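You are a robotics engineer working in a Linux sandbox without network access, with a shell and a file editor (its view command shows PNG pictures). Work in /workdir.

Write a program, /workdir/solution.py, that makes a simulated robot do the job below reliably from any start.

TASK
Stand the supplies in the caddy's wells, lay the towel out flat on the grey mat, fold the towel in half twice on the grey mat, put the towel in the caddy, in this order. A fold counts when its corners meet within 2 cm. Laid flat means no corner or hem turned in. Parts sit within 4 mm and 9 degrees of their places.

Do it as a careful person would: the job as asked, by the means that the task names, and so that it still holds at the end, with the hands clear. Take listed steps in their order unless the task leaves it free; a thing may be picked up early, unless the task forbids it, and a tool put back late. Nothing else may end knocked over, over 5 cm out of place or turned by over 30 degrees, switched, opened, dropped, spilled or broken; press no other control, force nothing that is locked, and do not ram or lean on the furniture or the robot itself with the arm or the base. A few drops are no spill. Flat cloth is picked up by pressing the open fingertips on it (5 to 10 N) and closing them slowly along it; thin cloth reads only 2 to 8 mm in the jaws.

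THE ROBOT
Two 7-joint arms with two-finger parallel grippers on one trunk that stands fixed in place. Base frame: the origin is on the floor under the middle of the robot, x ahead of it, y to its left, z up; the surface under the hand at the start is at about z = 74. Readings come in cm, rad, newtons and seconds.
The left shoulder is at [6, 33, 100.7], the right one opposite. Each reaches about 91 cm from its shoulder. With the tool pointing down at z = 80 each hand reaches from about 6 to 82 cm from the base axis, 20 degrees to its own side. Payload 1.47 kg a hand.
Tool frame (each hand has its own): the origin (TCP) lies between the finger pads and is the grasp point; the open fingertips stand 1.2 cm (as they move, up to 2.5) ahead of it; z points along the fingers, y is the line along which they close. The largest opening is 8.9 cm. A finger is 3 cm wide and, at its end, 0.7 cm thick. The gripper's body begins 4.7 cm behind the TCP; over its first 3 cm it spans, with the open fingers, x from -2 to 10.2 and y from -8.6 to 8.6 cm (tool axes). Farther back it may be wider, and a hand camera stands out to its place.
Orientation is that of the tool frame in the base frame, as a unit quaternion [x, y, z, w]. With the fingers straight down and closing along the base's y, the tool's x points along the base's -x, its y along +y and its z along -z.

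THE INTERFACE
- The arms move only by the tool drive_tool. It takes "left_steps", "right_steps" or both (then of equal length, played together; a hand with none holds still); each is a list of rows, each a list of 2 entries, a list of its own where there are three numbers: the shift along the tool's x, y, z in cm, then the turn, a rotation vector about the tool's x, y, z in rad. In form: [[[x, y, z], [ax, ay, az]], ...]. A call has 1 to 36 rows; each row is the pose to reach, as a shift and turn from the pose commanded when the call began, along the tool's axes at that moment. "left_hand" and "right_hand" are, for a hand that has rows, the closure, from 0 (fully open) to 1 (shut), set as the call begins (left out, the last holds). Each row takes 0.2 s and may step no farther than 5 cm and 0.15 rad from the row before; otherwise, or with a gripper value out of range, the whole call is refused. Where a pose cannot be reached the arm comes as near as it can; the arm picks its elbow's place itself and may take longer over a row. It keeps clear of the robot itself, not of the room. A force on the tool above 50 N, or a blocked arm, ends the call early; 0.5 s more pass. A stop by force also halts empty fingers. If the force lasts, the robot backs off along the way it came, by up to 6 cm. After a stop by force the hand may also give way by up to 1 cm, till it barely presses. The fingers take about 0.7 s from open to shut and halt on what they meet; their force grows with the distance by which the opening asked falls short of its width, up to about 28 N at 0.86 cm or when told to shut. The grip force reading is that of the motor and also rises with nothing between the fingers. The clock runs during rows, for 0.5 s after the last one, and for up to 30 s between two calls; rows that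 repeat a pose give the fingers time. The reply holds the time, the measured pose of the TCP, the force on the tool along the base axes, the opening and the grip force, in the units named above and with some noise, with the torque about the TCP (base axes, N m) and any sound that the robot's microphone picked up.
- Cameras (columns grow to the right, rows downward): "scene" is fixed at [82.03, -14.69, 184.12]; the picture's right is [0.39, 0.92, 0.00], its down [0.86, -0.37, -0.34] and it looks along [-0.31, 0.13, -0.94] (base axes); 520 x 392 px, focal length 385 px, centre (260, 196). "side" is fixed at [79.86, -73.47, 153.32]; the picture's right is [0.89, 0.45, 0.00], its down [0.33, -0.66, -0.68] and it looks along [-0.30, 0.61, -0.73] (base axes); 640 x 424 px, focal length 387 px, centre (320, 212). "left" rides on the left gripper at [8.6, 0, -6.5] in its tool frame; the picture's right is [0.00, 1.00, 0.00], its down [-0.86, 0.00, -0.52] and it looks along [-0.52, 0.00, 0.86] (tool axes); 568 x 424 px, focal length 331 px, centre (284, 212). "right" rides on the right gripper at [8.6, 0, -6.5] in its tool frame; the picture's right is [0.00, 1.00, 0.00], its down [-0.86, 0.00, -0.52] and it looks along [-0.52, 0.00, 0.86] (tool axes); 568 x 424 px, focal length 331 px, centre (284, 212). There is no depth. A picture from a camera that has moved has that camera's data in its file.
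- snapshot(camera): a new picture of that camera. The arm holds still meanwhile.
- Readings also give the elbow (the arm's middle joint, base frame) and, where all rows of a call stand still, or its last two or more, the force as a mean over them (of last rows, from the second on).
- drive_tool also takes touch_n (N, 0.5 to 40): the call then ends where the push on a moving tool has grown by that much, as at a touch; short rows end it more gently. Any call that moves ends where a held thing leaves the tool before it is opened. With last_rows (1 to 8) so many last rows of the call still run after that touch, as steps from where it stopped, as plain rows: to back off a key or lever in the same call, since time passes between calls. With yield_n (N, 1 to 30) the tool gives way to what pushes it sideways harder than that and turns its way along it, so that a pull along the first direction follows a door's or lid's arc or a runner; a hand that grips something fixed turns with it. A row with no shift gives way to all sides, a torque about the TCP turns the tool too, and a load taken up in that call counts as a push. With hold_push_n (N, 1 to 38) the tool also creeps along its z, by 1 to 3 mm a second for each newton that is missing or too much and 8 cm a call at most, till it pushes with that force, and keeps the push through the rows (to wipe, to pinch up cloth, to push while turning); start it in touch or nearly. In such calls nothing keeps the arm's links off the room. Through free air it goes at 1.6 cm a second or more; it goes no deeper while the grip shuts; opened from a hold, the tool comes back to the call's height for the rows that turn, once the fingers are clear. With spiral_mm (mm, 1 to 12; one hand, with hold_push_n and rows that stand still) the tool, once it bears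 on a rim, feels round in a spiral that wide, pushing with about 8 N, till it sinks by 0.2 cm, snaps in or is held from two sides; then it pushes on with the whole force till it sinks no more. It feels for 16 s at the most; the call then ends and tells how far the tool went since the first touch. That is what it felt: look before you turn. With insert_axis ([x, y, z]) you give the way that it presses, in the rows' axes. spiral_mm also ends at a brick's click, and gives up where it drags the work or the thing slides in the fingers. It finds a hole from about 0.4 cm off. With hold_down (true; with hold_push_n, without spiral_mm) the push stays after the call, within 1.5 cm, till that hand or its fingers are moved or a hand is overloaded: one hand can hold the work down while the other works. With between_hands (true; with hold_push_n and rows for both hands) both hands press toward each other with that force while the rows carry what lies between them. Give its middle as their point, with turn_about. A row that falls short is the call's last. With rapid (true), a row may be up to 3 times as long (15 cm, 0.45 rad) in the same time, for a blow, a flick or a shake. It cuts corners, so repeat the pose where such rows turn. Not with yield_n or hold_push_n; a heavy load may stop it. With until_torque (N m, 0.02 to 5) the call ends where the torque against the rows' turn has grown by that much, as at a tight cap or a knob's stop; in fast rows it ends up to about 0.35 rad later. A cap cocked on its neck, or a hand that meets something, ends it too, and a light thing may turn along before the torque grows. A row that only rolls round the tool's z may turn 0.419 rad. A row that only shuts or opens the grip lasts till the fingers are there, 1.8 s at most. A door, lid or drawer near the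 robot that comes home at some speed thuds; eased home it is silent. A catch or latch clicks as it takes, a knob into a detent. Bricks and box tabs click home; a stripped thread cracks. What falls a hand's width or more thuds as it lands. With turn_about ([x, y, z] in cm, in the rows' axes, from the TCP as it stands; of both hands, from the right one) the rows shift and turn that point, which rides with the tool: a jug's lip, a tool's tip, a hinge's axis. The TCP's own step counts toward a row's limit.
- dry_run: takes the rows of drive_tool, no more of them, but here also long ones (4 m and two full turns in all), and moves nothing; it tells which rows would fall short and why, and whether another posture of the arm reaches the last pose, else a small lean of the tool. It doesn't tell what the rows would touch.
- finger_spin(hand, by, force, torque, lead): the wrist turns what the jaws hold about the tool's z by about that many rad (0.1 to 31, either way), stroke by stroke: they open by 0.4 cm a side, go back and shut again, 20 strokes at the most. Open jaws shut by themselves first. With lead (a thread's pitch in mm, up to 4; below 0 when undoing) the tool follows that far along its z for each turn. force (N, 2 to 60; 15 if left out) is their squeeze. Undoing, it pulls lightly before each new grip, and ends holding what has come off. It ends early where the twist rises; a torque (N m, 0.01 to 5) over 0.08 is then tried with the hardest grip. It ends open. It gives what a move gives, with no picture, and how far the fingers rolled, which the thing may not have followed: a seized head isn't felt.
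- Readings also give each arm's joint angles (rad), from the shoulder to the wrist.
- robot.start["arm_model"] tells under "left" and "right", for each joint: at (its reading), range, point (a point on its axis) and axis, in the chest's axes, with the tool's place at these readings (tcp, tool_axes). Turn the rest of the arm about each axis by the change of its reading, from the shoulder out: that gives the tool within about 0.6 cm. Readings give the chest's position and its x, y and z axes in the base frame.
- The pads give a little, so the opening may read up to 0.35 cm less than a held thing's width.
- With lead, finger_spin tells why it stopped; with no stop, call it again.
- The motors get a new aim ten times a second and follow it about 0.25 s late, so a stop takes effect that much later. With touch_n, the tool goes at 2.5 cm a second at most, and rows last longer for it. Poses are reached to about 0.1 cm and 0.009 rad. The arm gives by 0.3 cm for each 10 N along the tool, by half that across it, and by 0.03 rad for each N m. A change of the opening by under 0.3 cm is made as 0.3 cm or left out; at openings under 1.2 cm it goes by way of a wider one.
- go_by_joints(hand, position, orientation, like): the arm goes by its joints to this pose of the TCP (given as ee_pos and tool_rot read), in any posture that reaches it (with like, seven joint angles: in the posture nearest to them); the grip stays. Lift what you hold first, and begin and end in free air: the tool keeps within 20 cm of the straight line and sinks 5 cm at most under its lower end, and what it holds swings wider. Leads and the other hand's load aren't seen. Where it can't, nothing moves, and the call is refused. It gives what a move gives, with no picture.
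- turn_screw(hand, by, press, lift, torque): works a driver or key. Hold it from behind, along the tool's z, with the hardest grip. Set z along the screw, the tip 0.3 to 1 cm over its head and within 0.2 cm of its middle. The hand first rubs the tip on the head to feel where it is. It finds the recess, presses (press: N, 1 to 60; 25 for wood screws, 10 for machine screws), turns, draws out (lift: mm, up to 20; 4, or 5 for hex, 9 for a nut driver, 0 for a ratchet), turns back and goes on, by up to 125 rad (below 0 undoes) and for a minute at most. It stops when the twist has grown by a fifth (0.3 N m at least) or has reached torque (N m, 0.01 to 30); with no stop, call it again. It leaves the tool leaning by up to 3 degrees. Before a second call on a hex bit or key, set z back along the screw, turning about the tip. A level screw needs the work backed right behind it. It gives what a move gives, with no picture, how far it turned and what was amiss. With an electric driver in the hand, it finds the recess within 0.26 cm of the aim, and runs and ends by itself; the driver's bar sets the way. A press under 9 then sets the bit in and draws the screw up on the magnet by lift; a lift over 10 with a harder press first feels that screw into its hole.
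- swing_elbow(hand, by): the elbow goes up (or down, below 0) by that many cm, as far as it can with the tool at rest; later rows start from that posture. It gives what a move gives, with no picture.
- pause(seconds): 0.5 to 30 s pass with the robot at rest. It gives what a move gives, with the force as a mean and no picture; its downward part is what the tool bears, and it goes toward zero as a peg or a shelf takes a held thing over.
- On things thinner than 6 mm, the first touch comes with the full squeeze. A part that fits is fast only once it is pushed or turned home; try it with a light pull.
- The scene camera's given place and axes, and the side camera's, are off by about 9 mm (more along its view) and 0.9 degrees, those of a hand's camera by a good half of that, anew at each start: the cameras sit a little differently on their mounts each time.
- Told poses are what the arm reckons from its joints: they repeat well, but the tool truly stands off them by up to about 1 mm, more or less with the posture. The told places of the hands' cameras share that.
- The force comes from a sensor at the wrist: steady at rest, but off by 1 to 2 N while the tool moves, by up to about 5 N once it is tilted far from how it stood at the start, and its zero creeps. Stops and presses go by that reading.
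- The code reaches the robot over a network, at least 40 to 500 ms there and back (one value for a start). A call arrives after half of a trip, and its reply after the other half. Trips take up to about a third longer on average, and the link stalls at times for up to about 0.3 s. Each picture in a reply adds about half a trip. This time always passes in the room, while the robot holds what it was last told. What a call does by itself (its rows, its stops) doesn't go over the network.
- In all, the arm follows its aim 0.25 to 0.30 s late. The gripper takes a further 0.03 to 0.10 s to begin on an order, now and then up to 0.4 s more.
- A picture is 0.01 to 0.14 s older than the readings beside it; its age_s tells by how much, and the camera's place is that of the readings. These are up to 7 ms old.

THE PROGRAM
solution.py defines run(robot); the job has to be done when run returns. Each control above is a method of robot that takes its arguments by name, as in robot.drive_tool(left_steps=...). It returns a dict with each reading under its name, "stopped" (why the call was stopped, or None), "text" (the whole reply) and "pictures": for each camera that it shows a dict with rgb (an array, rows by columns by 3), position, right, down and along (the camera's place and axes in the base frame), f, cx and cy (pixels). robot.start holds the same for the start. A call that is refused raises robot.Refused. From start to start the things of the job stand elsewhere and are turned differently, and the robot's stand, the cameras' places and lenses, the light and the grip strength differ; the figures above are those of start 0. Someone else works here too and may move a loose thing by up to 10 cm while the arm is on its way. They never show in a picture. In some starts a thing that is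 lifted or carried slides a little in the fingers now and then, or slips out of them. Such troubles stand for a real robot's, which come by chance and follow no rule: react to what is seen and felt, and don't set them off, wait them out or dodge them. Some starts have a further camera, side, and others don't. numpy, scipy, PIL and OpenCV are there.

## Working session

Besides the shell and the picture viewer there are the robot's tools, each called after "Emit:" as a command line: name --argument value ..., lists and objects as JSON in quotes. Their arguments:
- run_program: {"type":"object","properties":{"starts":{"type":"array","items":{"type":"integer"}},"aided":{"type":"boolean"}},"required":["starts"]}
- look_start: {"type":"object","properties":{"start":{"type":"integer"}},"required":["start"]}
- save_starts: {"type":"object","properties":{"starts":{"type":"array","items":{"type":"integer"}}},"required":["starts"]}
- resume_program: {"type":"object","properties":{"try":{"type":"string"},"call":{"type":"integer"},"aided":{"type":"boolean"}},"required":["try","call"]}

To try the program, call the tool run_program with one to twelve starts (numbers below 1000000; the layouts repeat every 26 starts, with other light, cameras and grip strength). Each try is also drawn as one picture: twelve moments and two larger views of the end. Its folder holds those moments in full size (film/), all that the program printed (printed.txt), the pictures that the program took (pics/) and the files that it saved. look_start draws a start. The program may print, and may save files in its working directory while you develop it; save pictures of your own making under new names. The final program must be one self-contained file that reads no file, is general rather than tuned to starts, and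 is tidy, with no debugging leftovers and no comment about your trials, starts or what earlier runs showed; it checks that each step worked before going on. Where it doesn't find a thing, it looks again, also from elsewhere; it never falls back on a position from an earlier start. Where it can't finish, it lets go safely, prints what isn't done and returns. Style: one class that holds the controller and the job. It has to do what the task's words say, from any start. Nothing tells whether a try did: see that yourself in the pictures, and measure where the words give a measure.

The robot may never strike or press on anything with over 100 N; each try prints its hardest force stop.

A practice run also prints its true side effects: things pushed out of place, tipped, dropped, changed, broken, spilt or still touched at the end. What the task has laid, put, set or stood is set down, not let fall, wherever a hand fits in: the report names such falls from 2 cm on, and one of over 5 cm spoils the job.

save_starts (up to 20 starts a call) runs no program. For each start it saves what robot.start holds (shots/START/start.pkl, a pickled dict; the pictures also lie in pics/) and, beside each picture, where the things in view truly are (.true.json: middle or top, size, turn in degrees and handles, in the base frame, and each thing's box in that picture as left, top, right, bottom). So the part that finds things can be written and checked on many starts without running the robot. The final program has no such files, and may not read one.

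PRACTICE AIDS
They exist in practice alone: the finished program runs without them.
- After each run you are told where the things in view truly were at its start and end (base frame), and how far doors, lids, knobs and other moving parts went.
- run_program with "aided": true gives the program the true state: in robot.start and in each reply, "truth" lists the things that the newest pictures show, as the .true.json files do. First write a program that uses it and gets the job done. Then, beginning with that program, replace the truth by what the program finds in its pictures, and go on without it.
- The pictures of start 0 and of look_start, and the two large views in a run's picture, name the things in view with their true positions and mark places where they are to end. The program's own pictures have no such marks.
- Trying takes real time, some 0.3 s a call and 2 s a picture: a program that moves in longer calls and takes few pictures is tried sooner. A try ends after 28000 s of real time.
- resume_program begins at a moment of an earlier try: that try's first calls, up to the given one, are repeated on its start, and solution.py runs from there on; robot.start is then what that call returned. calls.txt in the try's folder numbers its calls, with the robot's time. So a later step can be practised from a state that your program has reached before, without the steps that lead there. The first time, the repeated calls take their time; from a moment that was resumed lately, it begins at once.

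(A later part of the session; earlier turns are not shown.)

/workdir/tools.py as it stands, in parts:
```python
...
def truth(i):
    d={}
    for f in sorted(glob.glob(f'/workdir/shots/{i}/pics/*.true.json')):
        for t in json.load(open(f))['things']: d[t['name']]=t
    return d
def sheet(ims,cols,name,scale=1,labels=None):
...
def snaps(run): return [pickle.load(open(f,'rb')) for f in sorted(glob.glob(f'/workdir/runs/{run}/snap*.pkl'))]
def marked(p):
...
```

View /workdir/v/a.png

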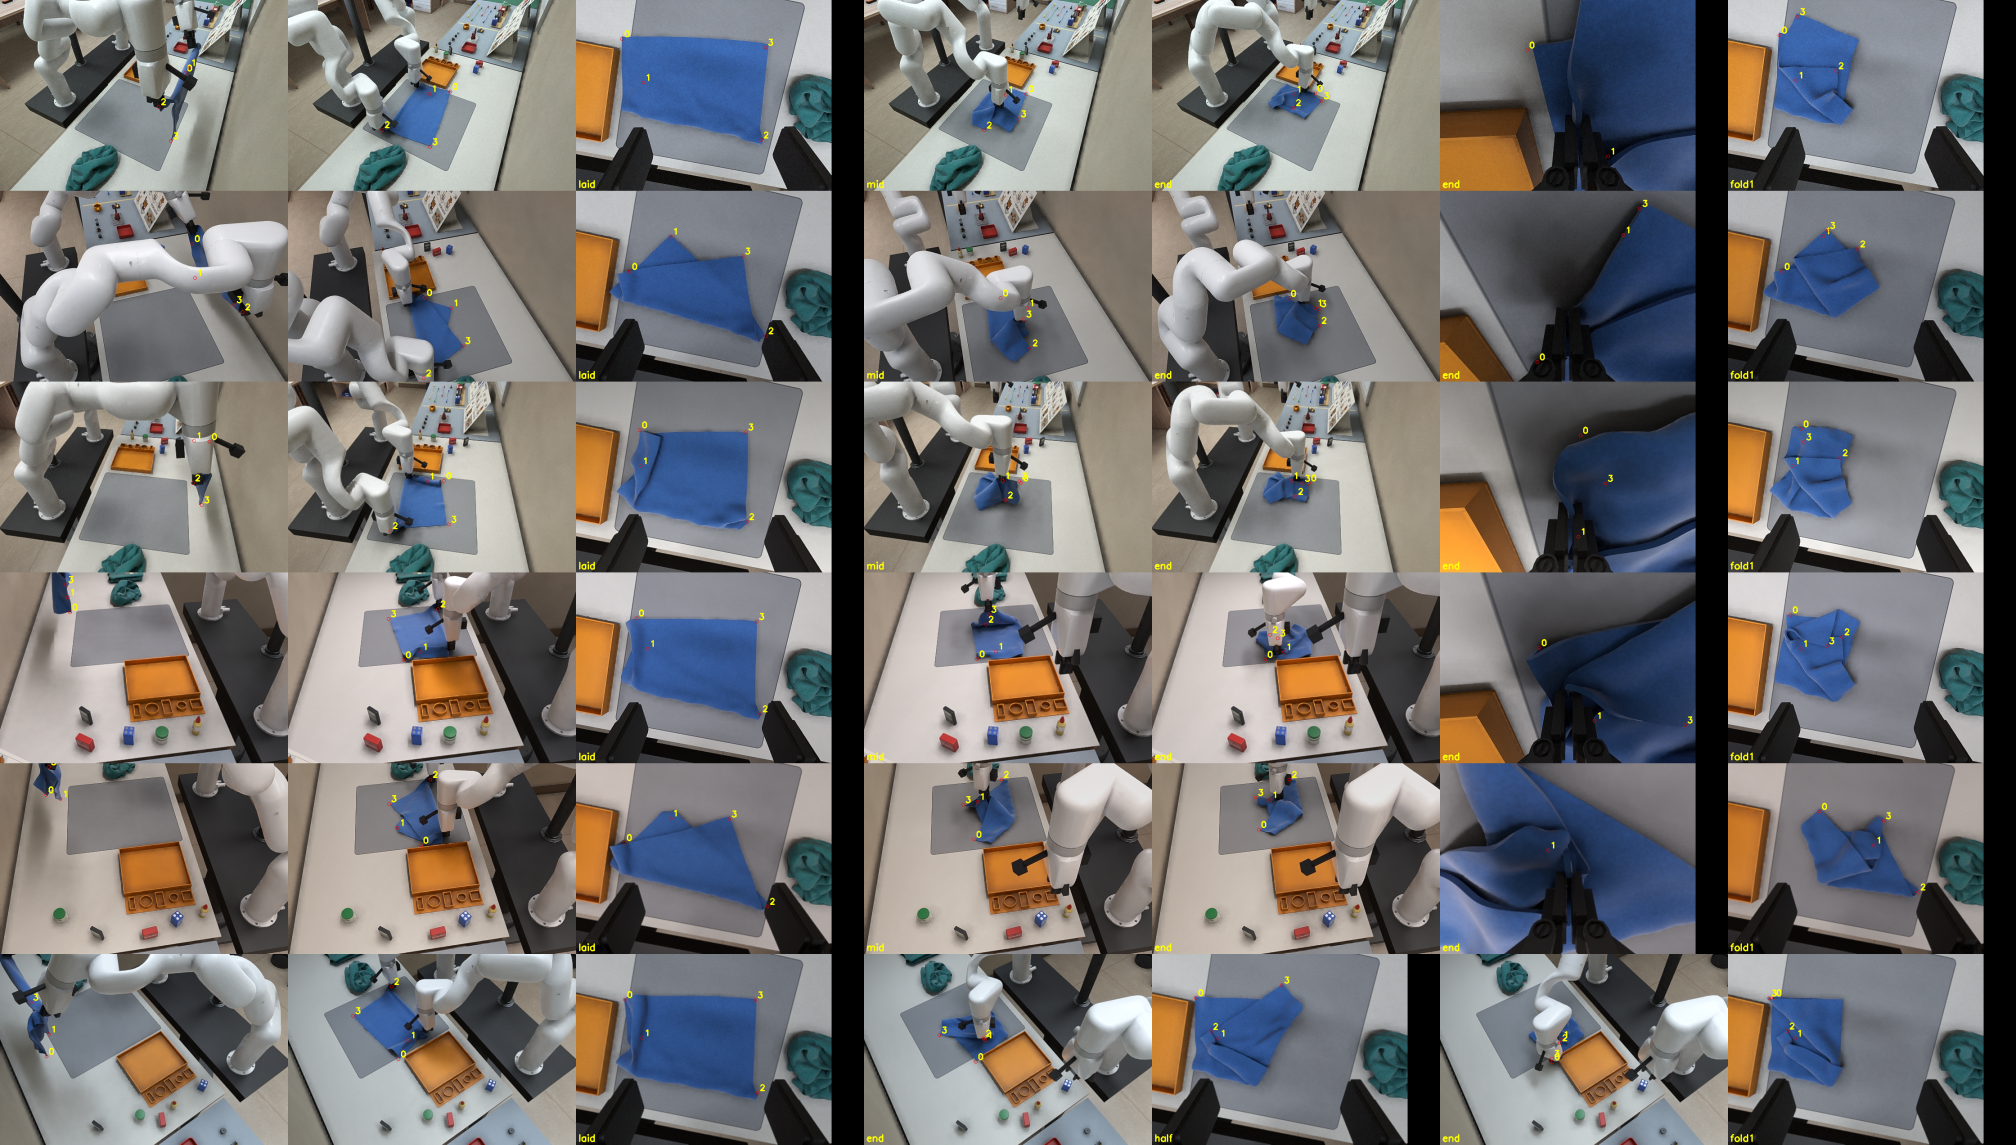

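```bash
cd /workdir; ls; ls dev runs v | head -120; cat dev/base3.py; cat tools.py
```

```text
dev
pics
runs
shots
solution.py
start0
tools.py
v
dev:
base0.py
base1.py
base2.py
base3.py

runs:
003_start0
004_start0
005_start0
005_start12
005_start4
005_start9
006_start0
006_start12
006_start14
006_start20
006_start22
006_start3
006_start4
006_start9
007_start3
008_start3
009_start0
009_start12
009_start14
009_start20
009_start22
009_start3
009_start4
009_start9
010_start0
010_start10
010_start11
010_start3
010_start7
010_start9

v:
a.png
b.png
import numpy as np, cv2, time, pickle
from scipy.spatial.transform import Rotation as Rot
np.set_printoptions(precision=2,suppress=True,linewidth=200)
DOWN=np.diag([-1.,1.,-1.])
SH={'left':np.array([6,33,100.7]),'right':np.array([6,-33,100.7])}
def U(a): return np.array([np.cos(a),np.sin(a)])
def ang(v): return np.arctan2(v[1],v[0])
def wrap(a,per=2*np.pi): return (a+per/2)%per-per/2
def att(yaw,lean=(0,0)):
    return Rot.from_rotvec([lean[1],-lean[0],0]).as_matrix()@Rot.from_euler('z',yaw).as_matrix()@DOWN
def P(xy,z): return np.array([xy[0],xy[1],z],float)
def tip(o): return 1.2+np.sqrt(5.5**2-(3.55-(8.9-o)/2)**2)-4.2
_log=open('log.txt','w',buffering=1)
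def log(*a): print(*a,file=_log)
class B:
    def __init__(s,robot):
        s.r=robot; s.last=robot.start; s.n=0; s.truth={}; s.take(robot.start); s.t0=time.time()
    def take(s,rep):
        s.last={**s.last,**rep}
        for t in rep.get('truth',[]) or []: s.truth[t['name']]=t
        return rep
    def pos(s,h): return np.array(s.last[h+'_ee_pos'],float)
    def rot(s,h): return Rot.from_quat(s.last[h+'_tool_rot']).as_matrix()
    def psi(s,h,p): return ang(np.array(p[:2])-SH[h][:2])
    def state(s,h):
        R=s.rot(h); z=R[:,2]; a=np.arccos(np.clip(-z[2],-1,1)); lean=z[:2]/max(np.hypot(*z[:2]),1e-9)*a
        Y=Rot.from_rotvec([lean[1],-lean[0],0]).as_matrix().T@R@DOWN
        y=np.arctan2(Y[1,0],Y[0,0]); q=s.last[h+'_joint angles'][6]
        near=s.psi(h,s.pos(h))+np.pi+(q if h=='left' else -q)
        return np.r_[s.pos(h),near+wrap(y-near),lean]
    def span(s,h,p,lean):
        z=att(0,lean)[:,2]; d=np.array(p)-24.7*z-SH[h]; a=d@z
        return np.hypot(a,np.linalg.norm(d-a*z)-7.6)
    def lean(s,h,p):
        u=U(s.psi(h,p))
        for a in np.arange(0,1.2,.02):
            if s.span(h,p,u*a)<63: break
        return u*a
    def yaw(s,h,p,y,per=np.pi):
        c=s.psi(h,p)+np.pi
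        return c+wrap(y-c,per)
    def W(s,h,p,yaw=None,lean=None):
        return np.r_[p,s.state(h)[3] if yaw is None else yaw,s.lean(h,p) if lean is None else lean]
    def play(s,h,way,step=4.,turn=.13,grip=None,**kw):
        a=s.state(h); poses=[]
        for b in way:
            d=b-a; n=max(1,int(np.ceil(max(np.linalg.norm(d[:3])/step,np.linalg.norm(d[3:])/turn))))
            poses+=[a+d*k/n for k in range(1,n+1)]; a=b
        while poses:
            part,poses=poses[:36],poses[36:]
            p0,R0=s.pos(h),s.rot(h)
            rows=[[(R0.T@(q[:3]-p0)).tolist(),Rot.from_matrix(R0.T@att(q[3],q[4:])).as_rotvec().tolist()] for q in part]
            k={h+'_steps':rows}
            if grip is not None: k[h+'_hand']=grip
            t=time.time()
            rep=s.take(s.r.drive_tool(**k,**kw))
            e=s.state(h)-part[-1]
            log(f'drive {h} n={len(rows)} t={rep["t"]:.1f} real={time.time()-t:.1f}',s.state(h),'err',e[:4],'F',rep[h+'_ft_force'],'open',rep[h+'_opening'],'STOP' if rep['stopped'] else '', np.array(rep[h+'_joint angles']))
            if rep['stopped']: break
            if np.abs(e[:3]).max()>1 and not kw: log('SHORT'); break
        return rep
    def go(s,h,p,yaw=None,lean=None,**kw): return s.play(h,[s.W(h,p,yaw,lean)],**kw)
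    def hold(s,h,n,grip=None,**kw):
        a={h+'_steps':[[[0,0,0],[0,0,0]]]*n}
        if grip is not None: a[h+'_hand']=grip
        t=time.time(); rep=s.take(s.r.drive_tool(**a,**kw))
        log(f'hold {h} g={grip} t={rep["t"]:.1f} real={time.time()-t:.1f} pos',s.pos(h),'F',rep[h+'_ft_force'],'open',rep[h+'_opening'],rep[h+'_grip_force'],rep['stopped'])
        return rep
    def snap(s,c,tag=''):
        rep=s.take(s.r.snapshot(camera=c)); p=rep['pictures'][c]
        pickle.dump(dict(pic=p,truth=s.truth,tag=tag,read={k:v for k,v in s.last.items() if k not in('pictures','truth')}),open(f'snap{s.n:03d}_{c}.pkl','wb'))
        log('snap',s.n,c,tag,f'wall={time.time()-s.t0:.0f}',{k:v for k,v in s.truth.get('towel',{}).items() if k in('own_corners','lies_open','top_z')}); s.n+=1
        return p
    def corners(s): return np.array(s.truth['towel']['own_corners'])
    def look(s,h,c,tag='',H=42):
        psi=s.psi(h,c); yaw=psi+np.pi; lean=U(psi)*0.45
        R=att(yaw,lean); cam=np.array([8.6,0,-6.5]); al=R@np.array([-.52,0,.86]); dn=R@np.array([-.86,0,-.52])
        ray=al-.1*dn
        p=P(c,74)-ray/abs(ray[2])*H-R@cam
        s.play(h,[s.W(h,P(s.pos(h),max(s.pos(h)[2],86))),np.r_[p,yaw,lean]],grip=0,step=4.8,turn=.14)
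        return s.snap(h,tag)
    def pinch(s,h,xy,yaw,o=4.,push=7,z=74.):
        g=1-o/8.9
        le=s.lean(h,P(xy,78)); ax=att(yaw,le)[:,2]
        at=lambda dz: P(xy,z+dz)-ax*tip(o)
        s.play(h,[np.r_[at(12),yaw,le],np.r_[at(3),yaw,le],np.r_[at(1.5),yaw,le],np.r_[at(.8),yaw,le]],grip=g,step=4.8,turn=.14)
        s.hold(h,5,grip=1,hold_push_n=push)
        return s.last[h+'_opening']
    def drop(s,h,o=3.):
        s.hold(h,2,grip=1-o/8.9)
        s.go(h,s.pos(h)+[0,0,8],step=3)

    def outline(s,pic):
        im=cv2.GaussianBlur(pic['rgb'].astype(np.float32),(0,0),1); S=im.sum(2)+20
        m=(((im[...,2]-im[...,0])/S>.13)&(im[...,2]>1.2*im[...,1])).astype(np.uint8)
        m=cv2.morphologyEx(m,cv2.MORPH_CLOSE,np.ones((5,5),np.uint8))
        c=max(cv2.findContours(m,cv2.RETR_EXTERNAL,cv2.CHAIN_APPROX_NONE)[0],key=cv2.contourArea)[:,0].astype(float)
        r=pic['along']+np.outer((c[:,0]-pic['cx'])/pic['f'],pic['right'])+np.outer((c[:,1]-pic['cy'])/pic['f'],pic['down'])
        return (pic['position']+r*((74.4-pic['position'][2])/r[:,2])[:,None])[:,:2].astype(np.float32)
    def T(s,h,xy,hgt,yaw,o=.5):
        le=s.lean(h,P(xy,76.5+hgt)); return np.r_[P(xy,74+hgt+1.5*np.sin(np.hypot(*le)))-att(yaw,le)[:,2]*tip(o),yaw,le]
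def unit(v): return v/np.linalg.norm(v)
def pinch2(b,h,c,d,par,k=None):
    ins,o,dr,tilt,push,slow=par
    g=c+d*ins; yaw=b.yaw(h,g,ang(d)+np.pi/2+np.radians(dr))
    le=b.lean(h,P(g,78))+d*tilt; ax=att(yaw,le)[:,2]; at=lambda dz: P(g,74+dz)-ax*tip(o)
    ex=np.hypot(*le)*2.5
    b.play(h,[np.r_[at(9),yaw,le],np.r_[at(3+ex),yaw,le],np.r_[at(1.5+ex),yaw,le],np.r_[at(.9+ex),yaw,le]],grip=1-o/8.9,step=4.8,turn=.14)
    b.hold(h,5,hold_push_n=push); z0=b.pos(h)[2]; f0=b.last[h+'_ft_force'][2]
    if slow:
        for oo in np.arange(o-1,.9,-1): b.hold(h,1,grip=1-oo/8.9,hold_push_n=push)
    b.hold(h,2,grip=1,hold_push_n=push); o1=b.last[h+'_opening']; z1=b.pos(h)[2]
    b.play(h,[np.r_[at(3.5),yaw,le]],step=2); o2=b.last[h+'_opening']
    rel=b.corners()[k]-b.pos(h) if k is not None else np.zeros(3)
    log('PINCH',par,'k',k,'open',o1,o2,'z',z0,f0,z1,'rel',np.array([rel[:2]@d,rel[2]]),'lean',np.hypot(*b.lean(h,P(g,78))))
    return o2>.12,g,yaw

def duo(b,way,step=4.,turn=.13,grip=None,**kw):
    H=('left','right'); a=np.array([b.state(h) for h in H]); poses=[]
    for w in way:
        w=np.array(w); d=w-a; n=max(1,int(np.ceil(max(np.linalg.norm(d[:,:3],axis=1).max()/step,np.linalg.norm(d[:,3:],axis=1).max()/turn))))
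        poses+=[a+d*k/n for k in range(1,n+1)]; a=w
    while poses:
        part,poses=poses[:36],poses[36:]; k={}
        for i,h in enumerate(H):
            p0,R0=b.pos(h),b.rot(h)
            k[h+'_steps']=[[(R0.T@(q[i,:3]-p0)).tolist(),Rot.from_matrix(R0.T@att(q[i,3],q[i,4:])).as_rotvec().tolist()] for q in part]
            if grip is not None: k[h+'_hand']=grip
        rep=b.take(b.r.drive_tool(**k,**kw))
        e=np.array([b.state(h) for h in H])-part[-1]
        log('duo',len(part),rep['t'],'err',np.linalg.norm(e[:,:3],axis=1),'gap',np.linalg.norm(b.pos('left')-b.pos('right')).round(1),'F',rep['left_ft_force'],rep['right_ft_force'],rep['left_opening'],rep['right_opening'],rep['stopped'])
        if rep['stopped'] or np.abs(e[:,:3]).max()>1: break
def corner(b,h,k,d):
    for par in [(1.,4,0,.1,7,0),(1.5,5,0,.1,7,0),(2.,4,0,0,7,0)]:
        ok,g,yaw=pinch2(b,h,b.corners()[k,:2],d,par,k)
        if ok: break
    return g,yaw
def twohand(b,m):
    c=b.corners()[:,:2]; mid=np.array(b.truth['towel']['centre'][:2])
    g,yr=corner(b,'right',2,unit(mid-c[2]))
    g2=g+[-4,-12]
    b.play('right',[b.T('right',g,8,yr),b.T('right',g2,10,yr)],step=3)
    b.snap('scene')
    c=b.corners()[:,:2]; mid=np.array(b.truth['towel']['centre'][:2])
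    g,yl=corner(b,'left',1,unit(mid-c[1]))
    b.snap('scene')
    yl=b.yaw('left',m+[0,20],0); yr=b.yaw('right',m+[0,-20],0)
    def at(x,hgt,w,y=m[1]): return [b.T('left',[x,y+w/2],hgt,yl),b.T('right',[x,y-w/2],hgt,yr)]
    b.play('left',[b.T('left',g,15,b.state('left')[3])])
    duo(b,[at(60,38,30,(g[1]+g2[1])/2),at(m[0]+20,38,33)])
    for w in (35,36,37,38,39):
        duo(b,[at(m[0]+20,38,w)]*3)
        if abs(b.last['left_ft_force'][1]-b.last['right_ft_force'][1])>3: break
    b.snap('side'); b.snap('scene'); w-=.5
    duo(b,[at(m[0]+22,33,w),at(m[0]+14,24,w),at(m[0]-4,8,w),at(m[0]-14,2,w),at(m[0]-14,1,w)],step=3)
    b.snap('side')
    duo(b,[at(m[0]-14,1,w)]*2,grip=.7); duo(b,[at(m[0]-14,10,w)])
    b.play('left',[b.W('left',[35,35,105])])
    b.look('right',m,'laid')
def midfold(b,h,a0,a1,b0,b1,hgt,par,over=0.,k=None):
    A=(a0+a1)/2; Bm=(b0+b1)/2; d=unit(Bm-A); L=np.linalg.norm(Bm-A)
    ok,g,yaw=pinch2(b,h,A,d,par,k)
    E=Bm+d*over; way=[]
    for t in np.linspace(0,1,9)[1:]:
        way.append(b.T(h,A+(E-A)*(1-np.cos(np.pi*t))/2,hgt*np.sin(np.pi*t)+1.2,yaw))
    b.play(h,way[:4],step=3); b.snap('side','mid'); b.play(h,way[4:],step=3); b.snap('side','end'); b.snap(h,'end')
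    b.drop(h)
import pickle, json, glob, numpy as np, cv2
def load(i): return pickle.load(open(f'/workdir/shots/{i}/start.pkl','rb'))
def truth(i):
    d={}
    for f in sorted(glob.glob(f'/workdir/shots/{i}/pics/*.true.json')):
        for t in json.load(open(f))['things']: d[t['name']]=t
    return d
def sheet(ims,cols,name,scale=1,labels=None):
    h=max(i.shape[0] for i in ims); w=max(i.shape[1] for i in ims)
    rows=(len(ims)+cols-1)//cols
    out=np.zeros((rows*h,cols*w,3),np.uint8)
    for k,i in enumerate(ims):
        if i.ndim==2: i=np.dstack([i]*3)
        i=np.ascontiguousarray(i.astype(np.uint8))
        if labels is not None: cv2.putText(i,str(labels[k]),(4,18),0,0.6,(255,255,0),2)
        out[k//cols*h:k//cols*h+i.shape[0],k%cols*w:k%cols*w+i.shape[1]]=i
    if scale!=1: out=cv2.resize(out,None,fx=scale,fy=scale,interpolation=cv2.INTER_AREA if scale<1 else cv2.INTER_CUBIC)
    cv2.imwrite(name,out[...,::-1])
def proj(pic,X):
    d=np.asarray(X,float)-pic['position']; z=d@pic['along']
    return np.stack([pic['cx']+pic['f']*(d@pic['right'])/z,pic['cy']+pic['f']*(d@pic['down'])/z],-1)
def snaps(run): return [pickle.load(open(f,'rb')) for f in sorted(glob.glob(f'/workdir/runs/{run}/snap*.pkl'))]
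def marked(p):
    im=p['pic']['rgb'].copy()
    t=p['truth'].get('towel') if p.get('truth') else None
    if t:
        for k,u in enumerate(proj(p['pic'],t['own_corners'])):
            u=tuple(int(np.clip(x,-999,999)) for x in u); cv2.circle(im,u,4,(255,0,0),1); cv2.putText(im,str(k),(u[0]+5,u[1]-5),0,.6,(255,255,0),2)
    cv2.putText(im,str(p.get('tag','')),(5,im.shape[0]-8),0,.7,(255,255,0),2)
    return im
```

```bash
cd /workdir; diff <(cat dev/base3.py) solution.py | head -150; cat shots/0/pics/000_scene.true.json 2>/dev/null | head -c 5000; ls shots/0 shots/0/pics
```

```text
167a168,184
> def run(robot):
>     b=B(robot); m=np.array(b.truth['grey mat']['top'][:2]); h='right'
>     v={37.96:0,35.41:1,41.57:2,38.61:3,36.29:4,42.13:5}[robot.start['left_ee_pos'][0]]
>     twohand(b,m); c=b.corners()[:,:2]; print('flat',b.truth['towel']['lies_open'],b.corners().ravel())
>     if v<4:
>         hg=[5,10,15,10][v]; par=(1.,4,0,.1,7,0) if v<3 else (2.5,4,0,0,7,0)
>         midfold(b,h,c[2],c[3],c[1],c[0],hg,par)
>     elif v==4:
>         midfold(b,h,c[3],c[0],c[2],c[1],8,(1.,4,0,.1,7,0))
>     else:
>         for k,j in ((2,1),(3,0)):
>             cc=b.corners()[:,:2]; d=unit(cc.mean(0)-cc[k]) if k==2 else unit(unit(cc[0]-cc[3])+unit(cc[2]-cc[3]))
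>             g,yaw=corner(b,h,k,d); E=cc[j]
>             b.play(h,[b.T(h,g+(E-g)*(1-np.cos(np.pi*t))/2,10*np.sin(np.pi*t)+1.2,yaw) for t in np.linspace(0,1,9)[1:]],step=3)
>             b.snap('side','end'); b.drop(h)
>             if k==2: b.look(h,m,'half')
>     b.look(h,m,'fold1'); print('fold1',b.corners().ravel())
{"time_s": 0.0, "things": [{"name": "receiver battery", "centre": [64.0, 25.1, 76.8], "size": [3.0, 3.0, 5.6], "yaw": 75.0, "tilt": 0, "foot_top_z": [74.0, 79.6], "box": [359, 211, 375, 227]}, {"name": "shaft oiler", "centre": [28.4, 35.4, 78.1], "size": [2.6, 2.6, 8.2], "yaw": 17.0, "tilt": 0, "foot_top_z": [74.0, 82.2], "box": [337, 100, 347, 118]}, {"name": "spares case", "centre": [64.1, 32.2, 76.3], "size": [5.0, 2.2, 4.6], "yaw": 20.0, "tilt": 0, "foot_top_z": [74.0, 78.6], "box": [378, 200, 399, 221]}, {"name": "grease pot", "centre": [38.4, 31.7, 76.3], "size": [3.9, 3.9, 4.7], "yaw": -125.0, "tilt": 0, "foot_top_z": [74.0, 78.7], "box": [339, 131, 354, 148]}, {"name": "cell tester", "centre": [39.4, 38.0, 77.2], "size": [4.0, 1.3, 6.4], "yaw": 135.0, "tilt": 0, "foot_top_z": [74.0, 80.4], "box": [360, 123, 372, 144]}, {"name": "towel", "centre": [72.2, 8.9, 76.3], "corners": [[67.0, -4.0, 74.5], [74.4, -1.6, 77.0], [82.9, 14.6, 74.8], [65.8, 19.7, 75.4]], "top_z": 82.3, "own_corners": [[72.8, 16.6, 74.3], [65.0, 8.6, 74.4], [67.0, -4.0, 74.5], [77.6, 17.6, 76.1]], "lies_open": 0.23, "box": [279, 232, 366, 297]}, {"name": "grey mat", "top": [49.0, -24.2, 74.0], "size": [44.0, 49.0], "yaw": 90.0}, {"name": "caddy", "top": [39.5, 10.4, 74.4], "size": [20.0, 24.4], "yaw": 90.0}, {"name": "pond caddy", "centre": [39.5, 13.8, 75.5], "size": [27.5, 25.0, 3.0], "yaw": -90.0, "tilt": 0, "foot_top_z": [74.0, 77.0], "box": [239, 119, 353, 218]}, {"name":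 "knurled nut", "centre": [33.5, 51.0, 74.9], "size": [2.2, 2.2, 1.9], "yaw": -90.0, "tilt": 0, "foot_top_z": [74.0, 75.9], "box": [387, 105, 395, 113]}, {"name": "scrap tray", "centre": [50.5, 51.0, 75.5], "size": [11.0, 10.0, 3.0], "yaw": -90.0, "tilt": 0, "foot_top_z": [74.0, 77.0], "box": [396, 131, 443, 171]}, {"name": "chipped propeller", "centre": [33.5, 58.0, 75.3], "size": [3.7, 3.7, 2.6], "yaw": -90.0, "tilt": 0, "foot_top_z": [74.0, 76.6], "box": [403, 96, 416, 107]}]}shots/0:
pics
start.pkl

shots/0/pics:
000_left.json
000_left.png
000_left.true.json
000_right.json
000_right.png
000_right.true.json
000_scene.json
000_scene.png
000_scene.true.json
000_side.json
000_side.png
000_side.true.json
```

View /workdir/start0/pics/000_scene.png

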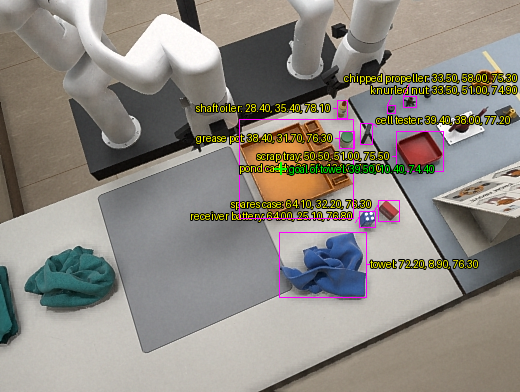

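View /workdir/start0/pics/000_side.png

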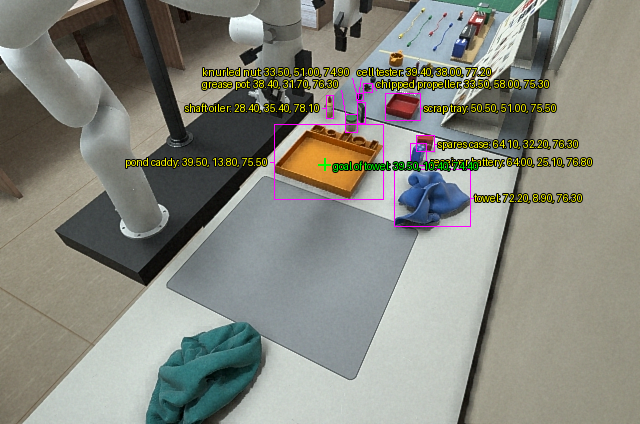

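```bash
cd /workdir; python3 -c "
from tools import *
import numpy as np
for i in range(26):
    t=truth(i); m=np.array(t['grey mat']['top'][:2])
    tw=t.get('towel')
    print(i,m,'towel',np.array(tw['centre'][:2])-m, 'c2',np.round(np.array(tw['own_corners'][2][:2])-m,0), ' | '.join(n.split()[-1][:4]+str(np.round(np.array(t[n]['centre'][:2])-m,0)) for n in ['receiver battery','shaft oiler','spares case','grease pot','cell tester'] if n in t))
"
```

```text
0 [ 49.  -24.2] towel [23.2 33.1] c2 [18. 20.] batt[15. 49.] | oile[-21.  60.] | case[15. 56.] | pot[-11.  56.] | test[-10.  62.]
1 [ 54.  -19.2] towel [18.4 34.2] c2 [15. 21.] batt[ 6. 52.] | oile[-19.  58.] | case[ 8. 58.] | pot[21. 50.] | test[17. 56.]
2 [ 54.  -19.2] towel [19.2 35.5] c2 [10. 25.] batt[22. 58.] | oile[14. 54.] | case[-6. 57.] | pot[-20.  60.] | test[ 4. 62.]
3 [ 49.  -24.2] towel [24.  35.4] c2 [14. 25.] batt[19. 50.] | oile[-20.  57.] | case[11. 51.] | pot[-14.  58.] | test[ 6. 56.]
4 [ 49.  -44.2] towel [16.1 31.3] c2 [ 8. 21.] batt[ 3. 60.] | oile[-14.  60.] | case[11. 50.] | pot[-4. 58.] | test[18. 56.]
5 [ 49.  -14.2] towel [17.3 28. ] c2 [ 6. 19.] batt[17. 52.] | oile[ 6. 51.] | case[27. 50.] | pot[-10.  57.] | test[ 9. 61.]
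6 [49.   5.8] towel [15.2 32.6] c2 [ 9. 21.] batt[12. 58.] | oile[-20.  56.] | case[18. 50.] | pot[-2. 58.] | test[-25.  59.]
7 [ 49.  -24.2] towel [14.7 29. ] c2 [ 9. 16.] batt[ 8. 46.] | oile[-15.  60.] | case[ 9. 57.] | pot[-5. 59.] | test[18. 56.]
8 [ 54.  -19.2] towel [22.6 31.8] c2 [20. 18.] batt[ 8. 46.] | oile[-24.  56.] | case[10. 54.] | pot[-8. 61.] | test[22. 59.]
9 [ 49.  -24.2] towel [14.2 32.4] c2 [ 8. 20.] batt[ 4. 58.] | oile[-17.  58.] | case[17. 59.] | pot[-6. 60.] | test[17. 50.]
10 [ 49.  -24.2] towel [17.1 33.2] c2 [ 7. 24.] batt[-14.  57.] | oile[-23.  56.] | case[-4. 60.] | pot[25. 50.] | test[13. 58.]
11 [ 49.  -24.2] towel [15.8 33.9] c2 [14. 20.] batt[-20.  57.] | oile[-5. 57.] | case[ 2. 59.] | pot[ 8. 52.] | test[24. 47.]
12 [ 49.  -44.2] towel [18.4 31.1] c2 [12. 19.] batt[ 6. 57.] | oile[-13.  59.] | case[23. 59.] | pot[14. 52.] | test[-6. 59.]
13 [49.  15.8] towel [22.  31.1] c2 [15. 20.] batt[25. 47.] | oile[-3. 56.] | case[16. 57.] | pot[-19.  57.] | test[11. 50.]
14 [ 54.  -29.2] towel [12.8 36.6] c2 [ 7. 24.] batt[-14.  59.] | oile[-20.  57.] | case[ 9. 55.] | pot[ 0. 56.] | test[20. 52.]
15 [ 49.  -24.2] towel [21.  35.6] c2 [13. 24.] batt[25. 49.] | oile[-12.  56.] | case[13. 56.] | pot[-0. 60.] | test[-6. 60.]
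16 [ 54.  -19.2] towel [18.9 36.9] c2 [13. 24.] batt[ 7. 57.] | oile[-17.  56.] | case[20. 56.] | pot[-9. 56.] | test[13. 59.]
17 [49.  20.8] towel [22.1 30.4] c2 [22. 16.] batt[-14.  56.] | oile[-24.  57.] | case[-22.  63.] | pot[-4. 58.] | test[28. 44.]
18 [ 49.  -24.2] towel [19.8 29.8] c2 [10. 20.] batt[28. 47.] | oile[-11.  58.] | case[ 8. 51.] | pot[-3. 59.] | test[-21.  57.]
19 [ 49.  -24.2] towel [20.9 29.5] c2 [12. 19.] batt[10. 60.] | oile[-8. 58.] | case[26. 51.] | pot[ 3. 57.] | test[ 7. 41.]
20 [ 49.  -54.2] towel [19.8 33.1] c2 [13. 21.] batt[13. 59.] | oile[-20.  57.] | case[ 6. 57.] | pot[-9. 59.] | test[-2. 56.]
21 [ 49.  -24.2] towel [19.2 36.3] c2 [10. 25.] batt[25. 56.] | oile[-1. 61.] | case[-7. 56.] | pot[-19.  57.] | test[13. 49.]
22 [ 49.  -24.2] towel [14.5 30.9] c2 [ 8. 18.] batt[-15.  57.] | oile[20. 60.] | case[ 0. 58.] | pot[10. 56.] | test[10. 65.]
23 [ 54.  -29.2] towel [16.1 32.7] c2 [11. 19.] batt[ 5. 56.] | oile[-22.  58.] | case[11. 65.] | pot[18. 50.] | test[-5. 60.]
24 [54.  10.8] towel [17.5 32.4] c2 [ 8. 22.] batt[-11.  58.] | oile[15. 59.] | case[-2. 58.] | pot[-21.  59.] | test[11. 50.]
25 [ 54.  -59.2] towel [19.2 33.5] c2 [13. 21.] batt[-5. 60.] | oile[-16.  63.] | case[13. 58.] | pot[26. 52.] | test[-21.  58.]
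```

```bash
cd /workdir; python3 -c "
from tools import *
for r in ['009_start3','009_start9']:
    S=[p for p in snaps(r) if p['pic']['rgb'].shape[1]==568]
    print(r,len(S))
S=[p for p in snaps('009_start3') if p['pic']['rgb'].shape[1]==568][:3]+[p for p in snaps('009_start9') if p['pic']['rgb'].shape[1]==568][:3]
sheet([marked(p) for p in S],3,'v/a.png')
"
```

```text
009_start3 8
009_start9 8
```

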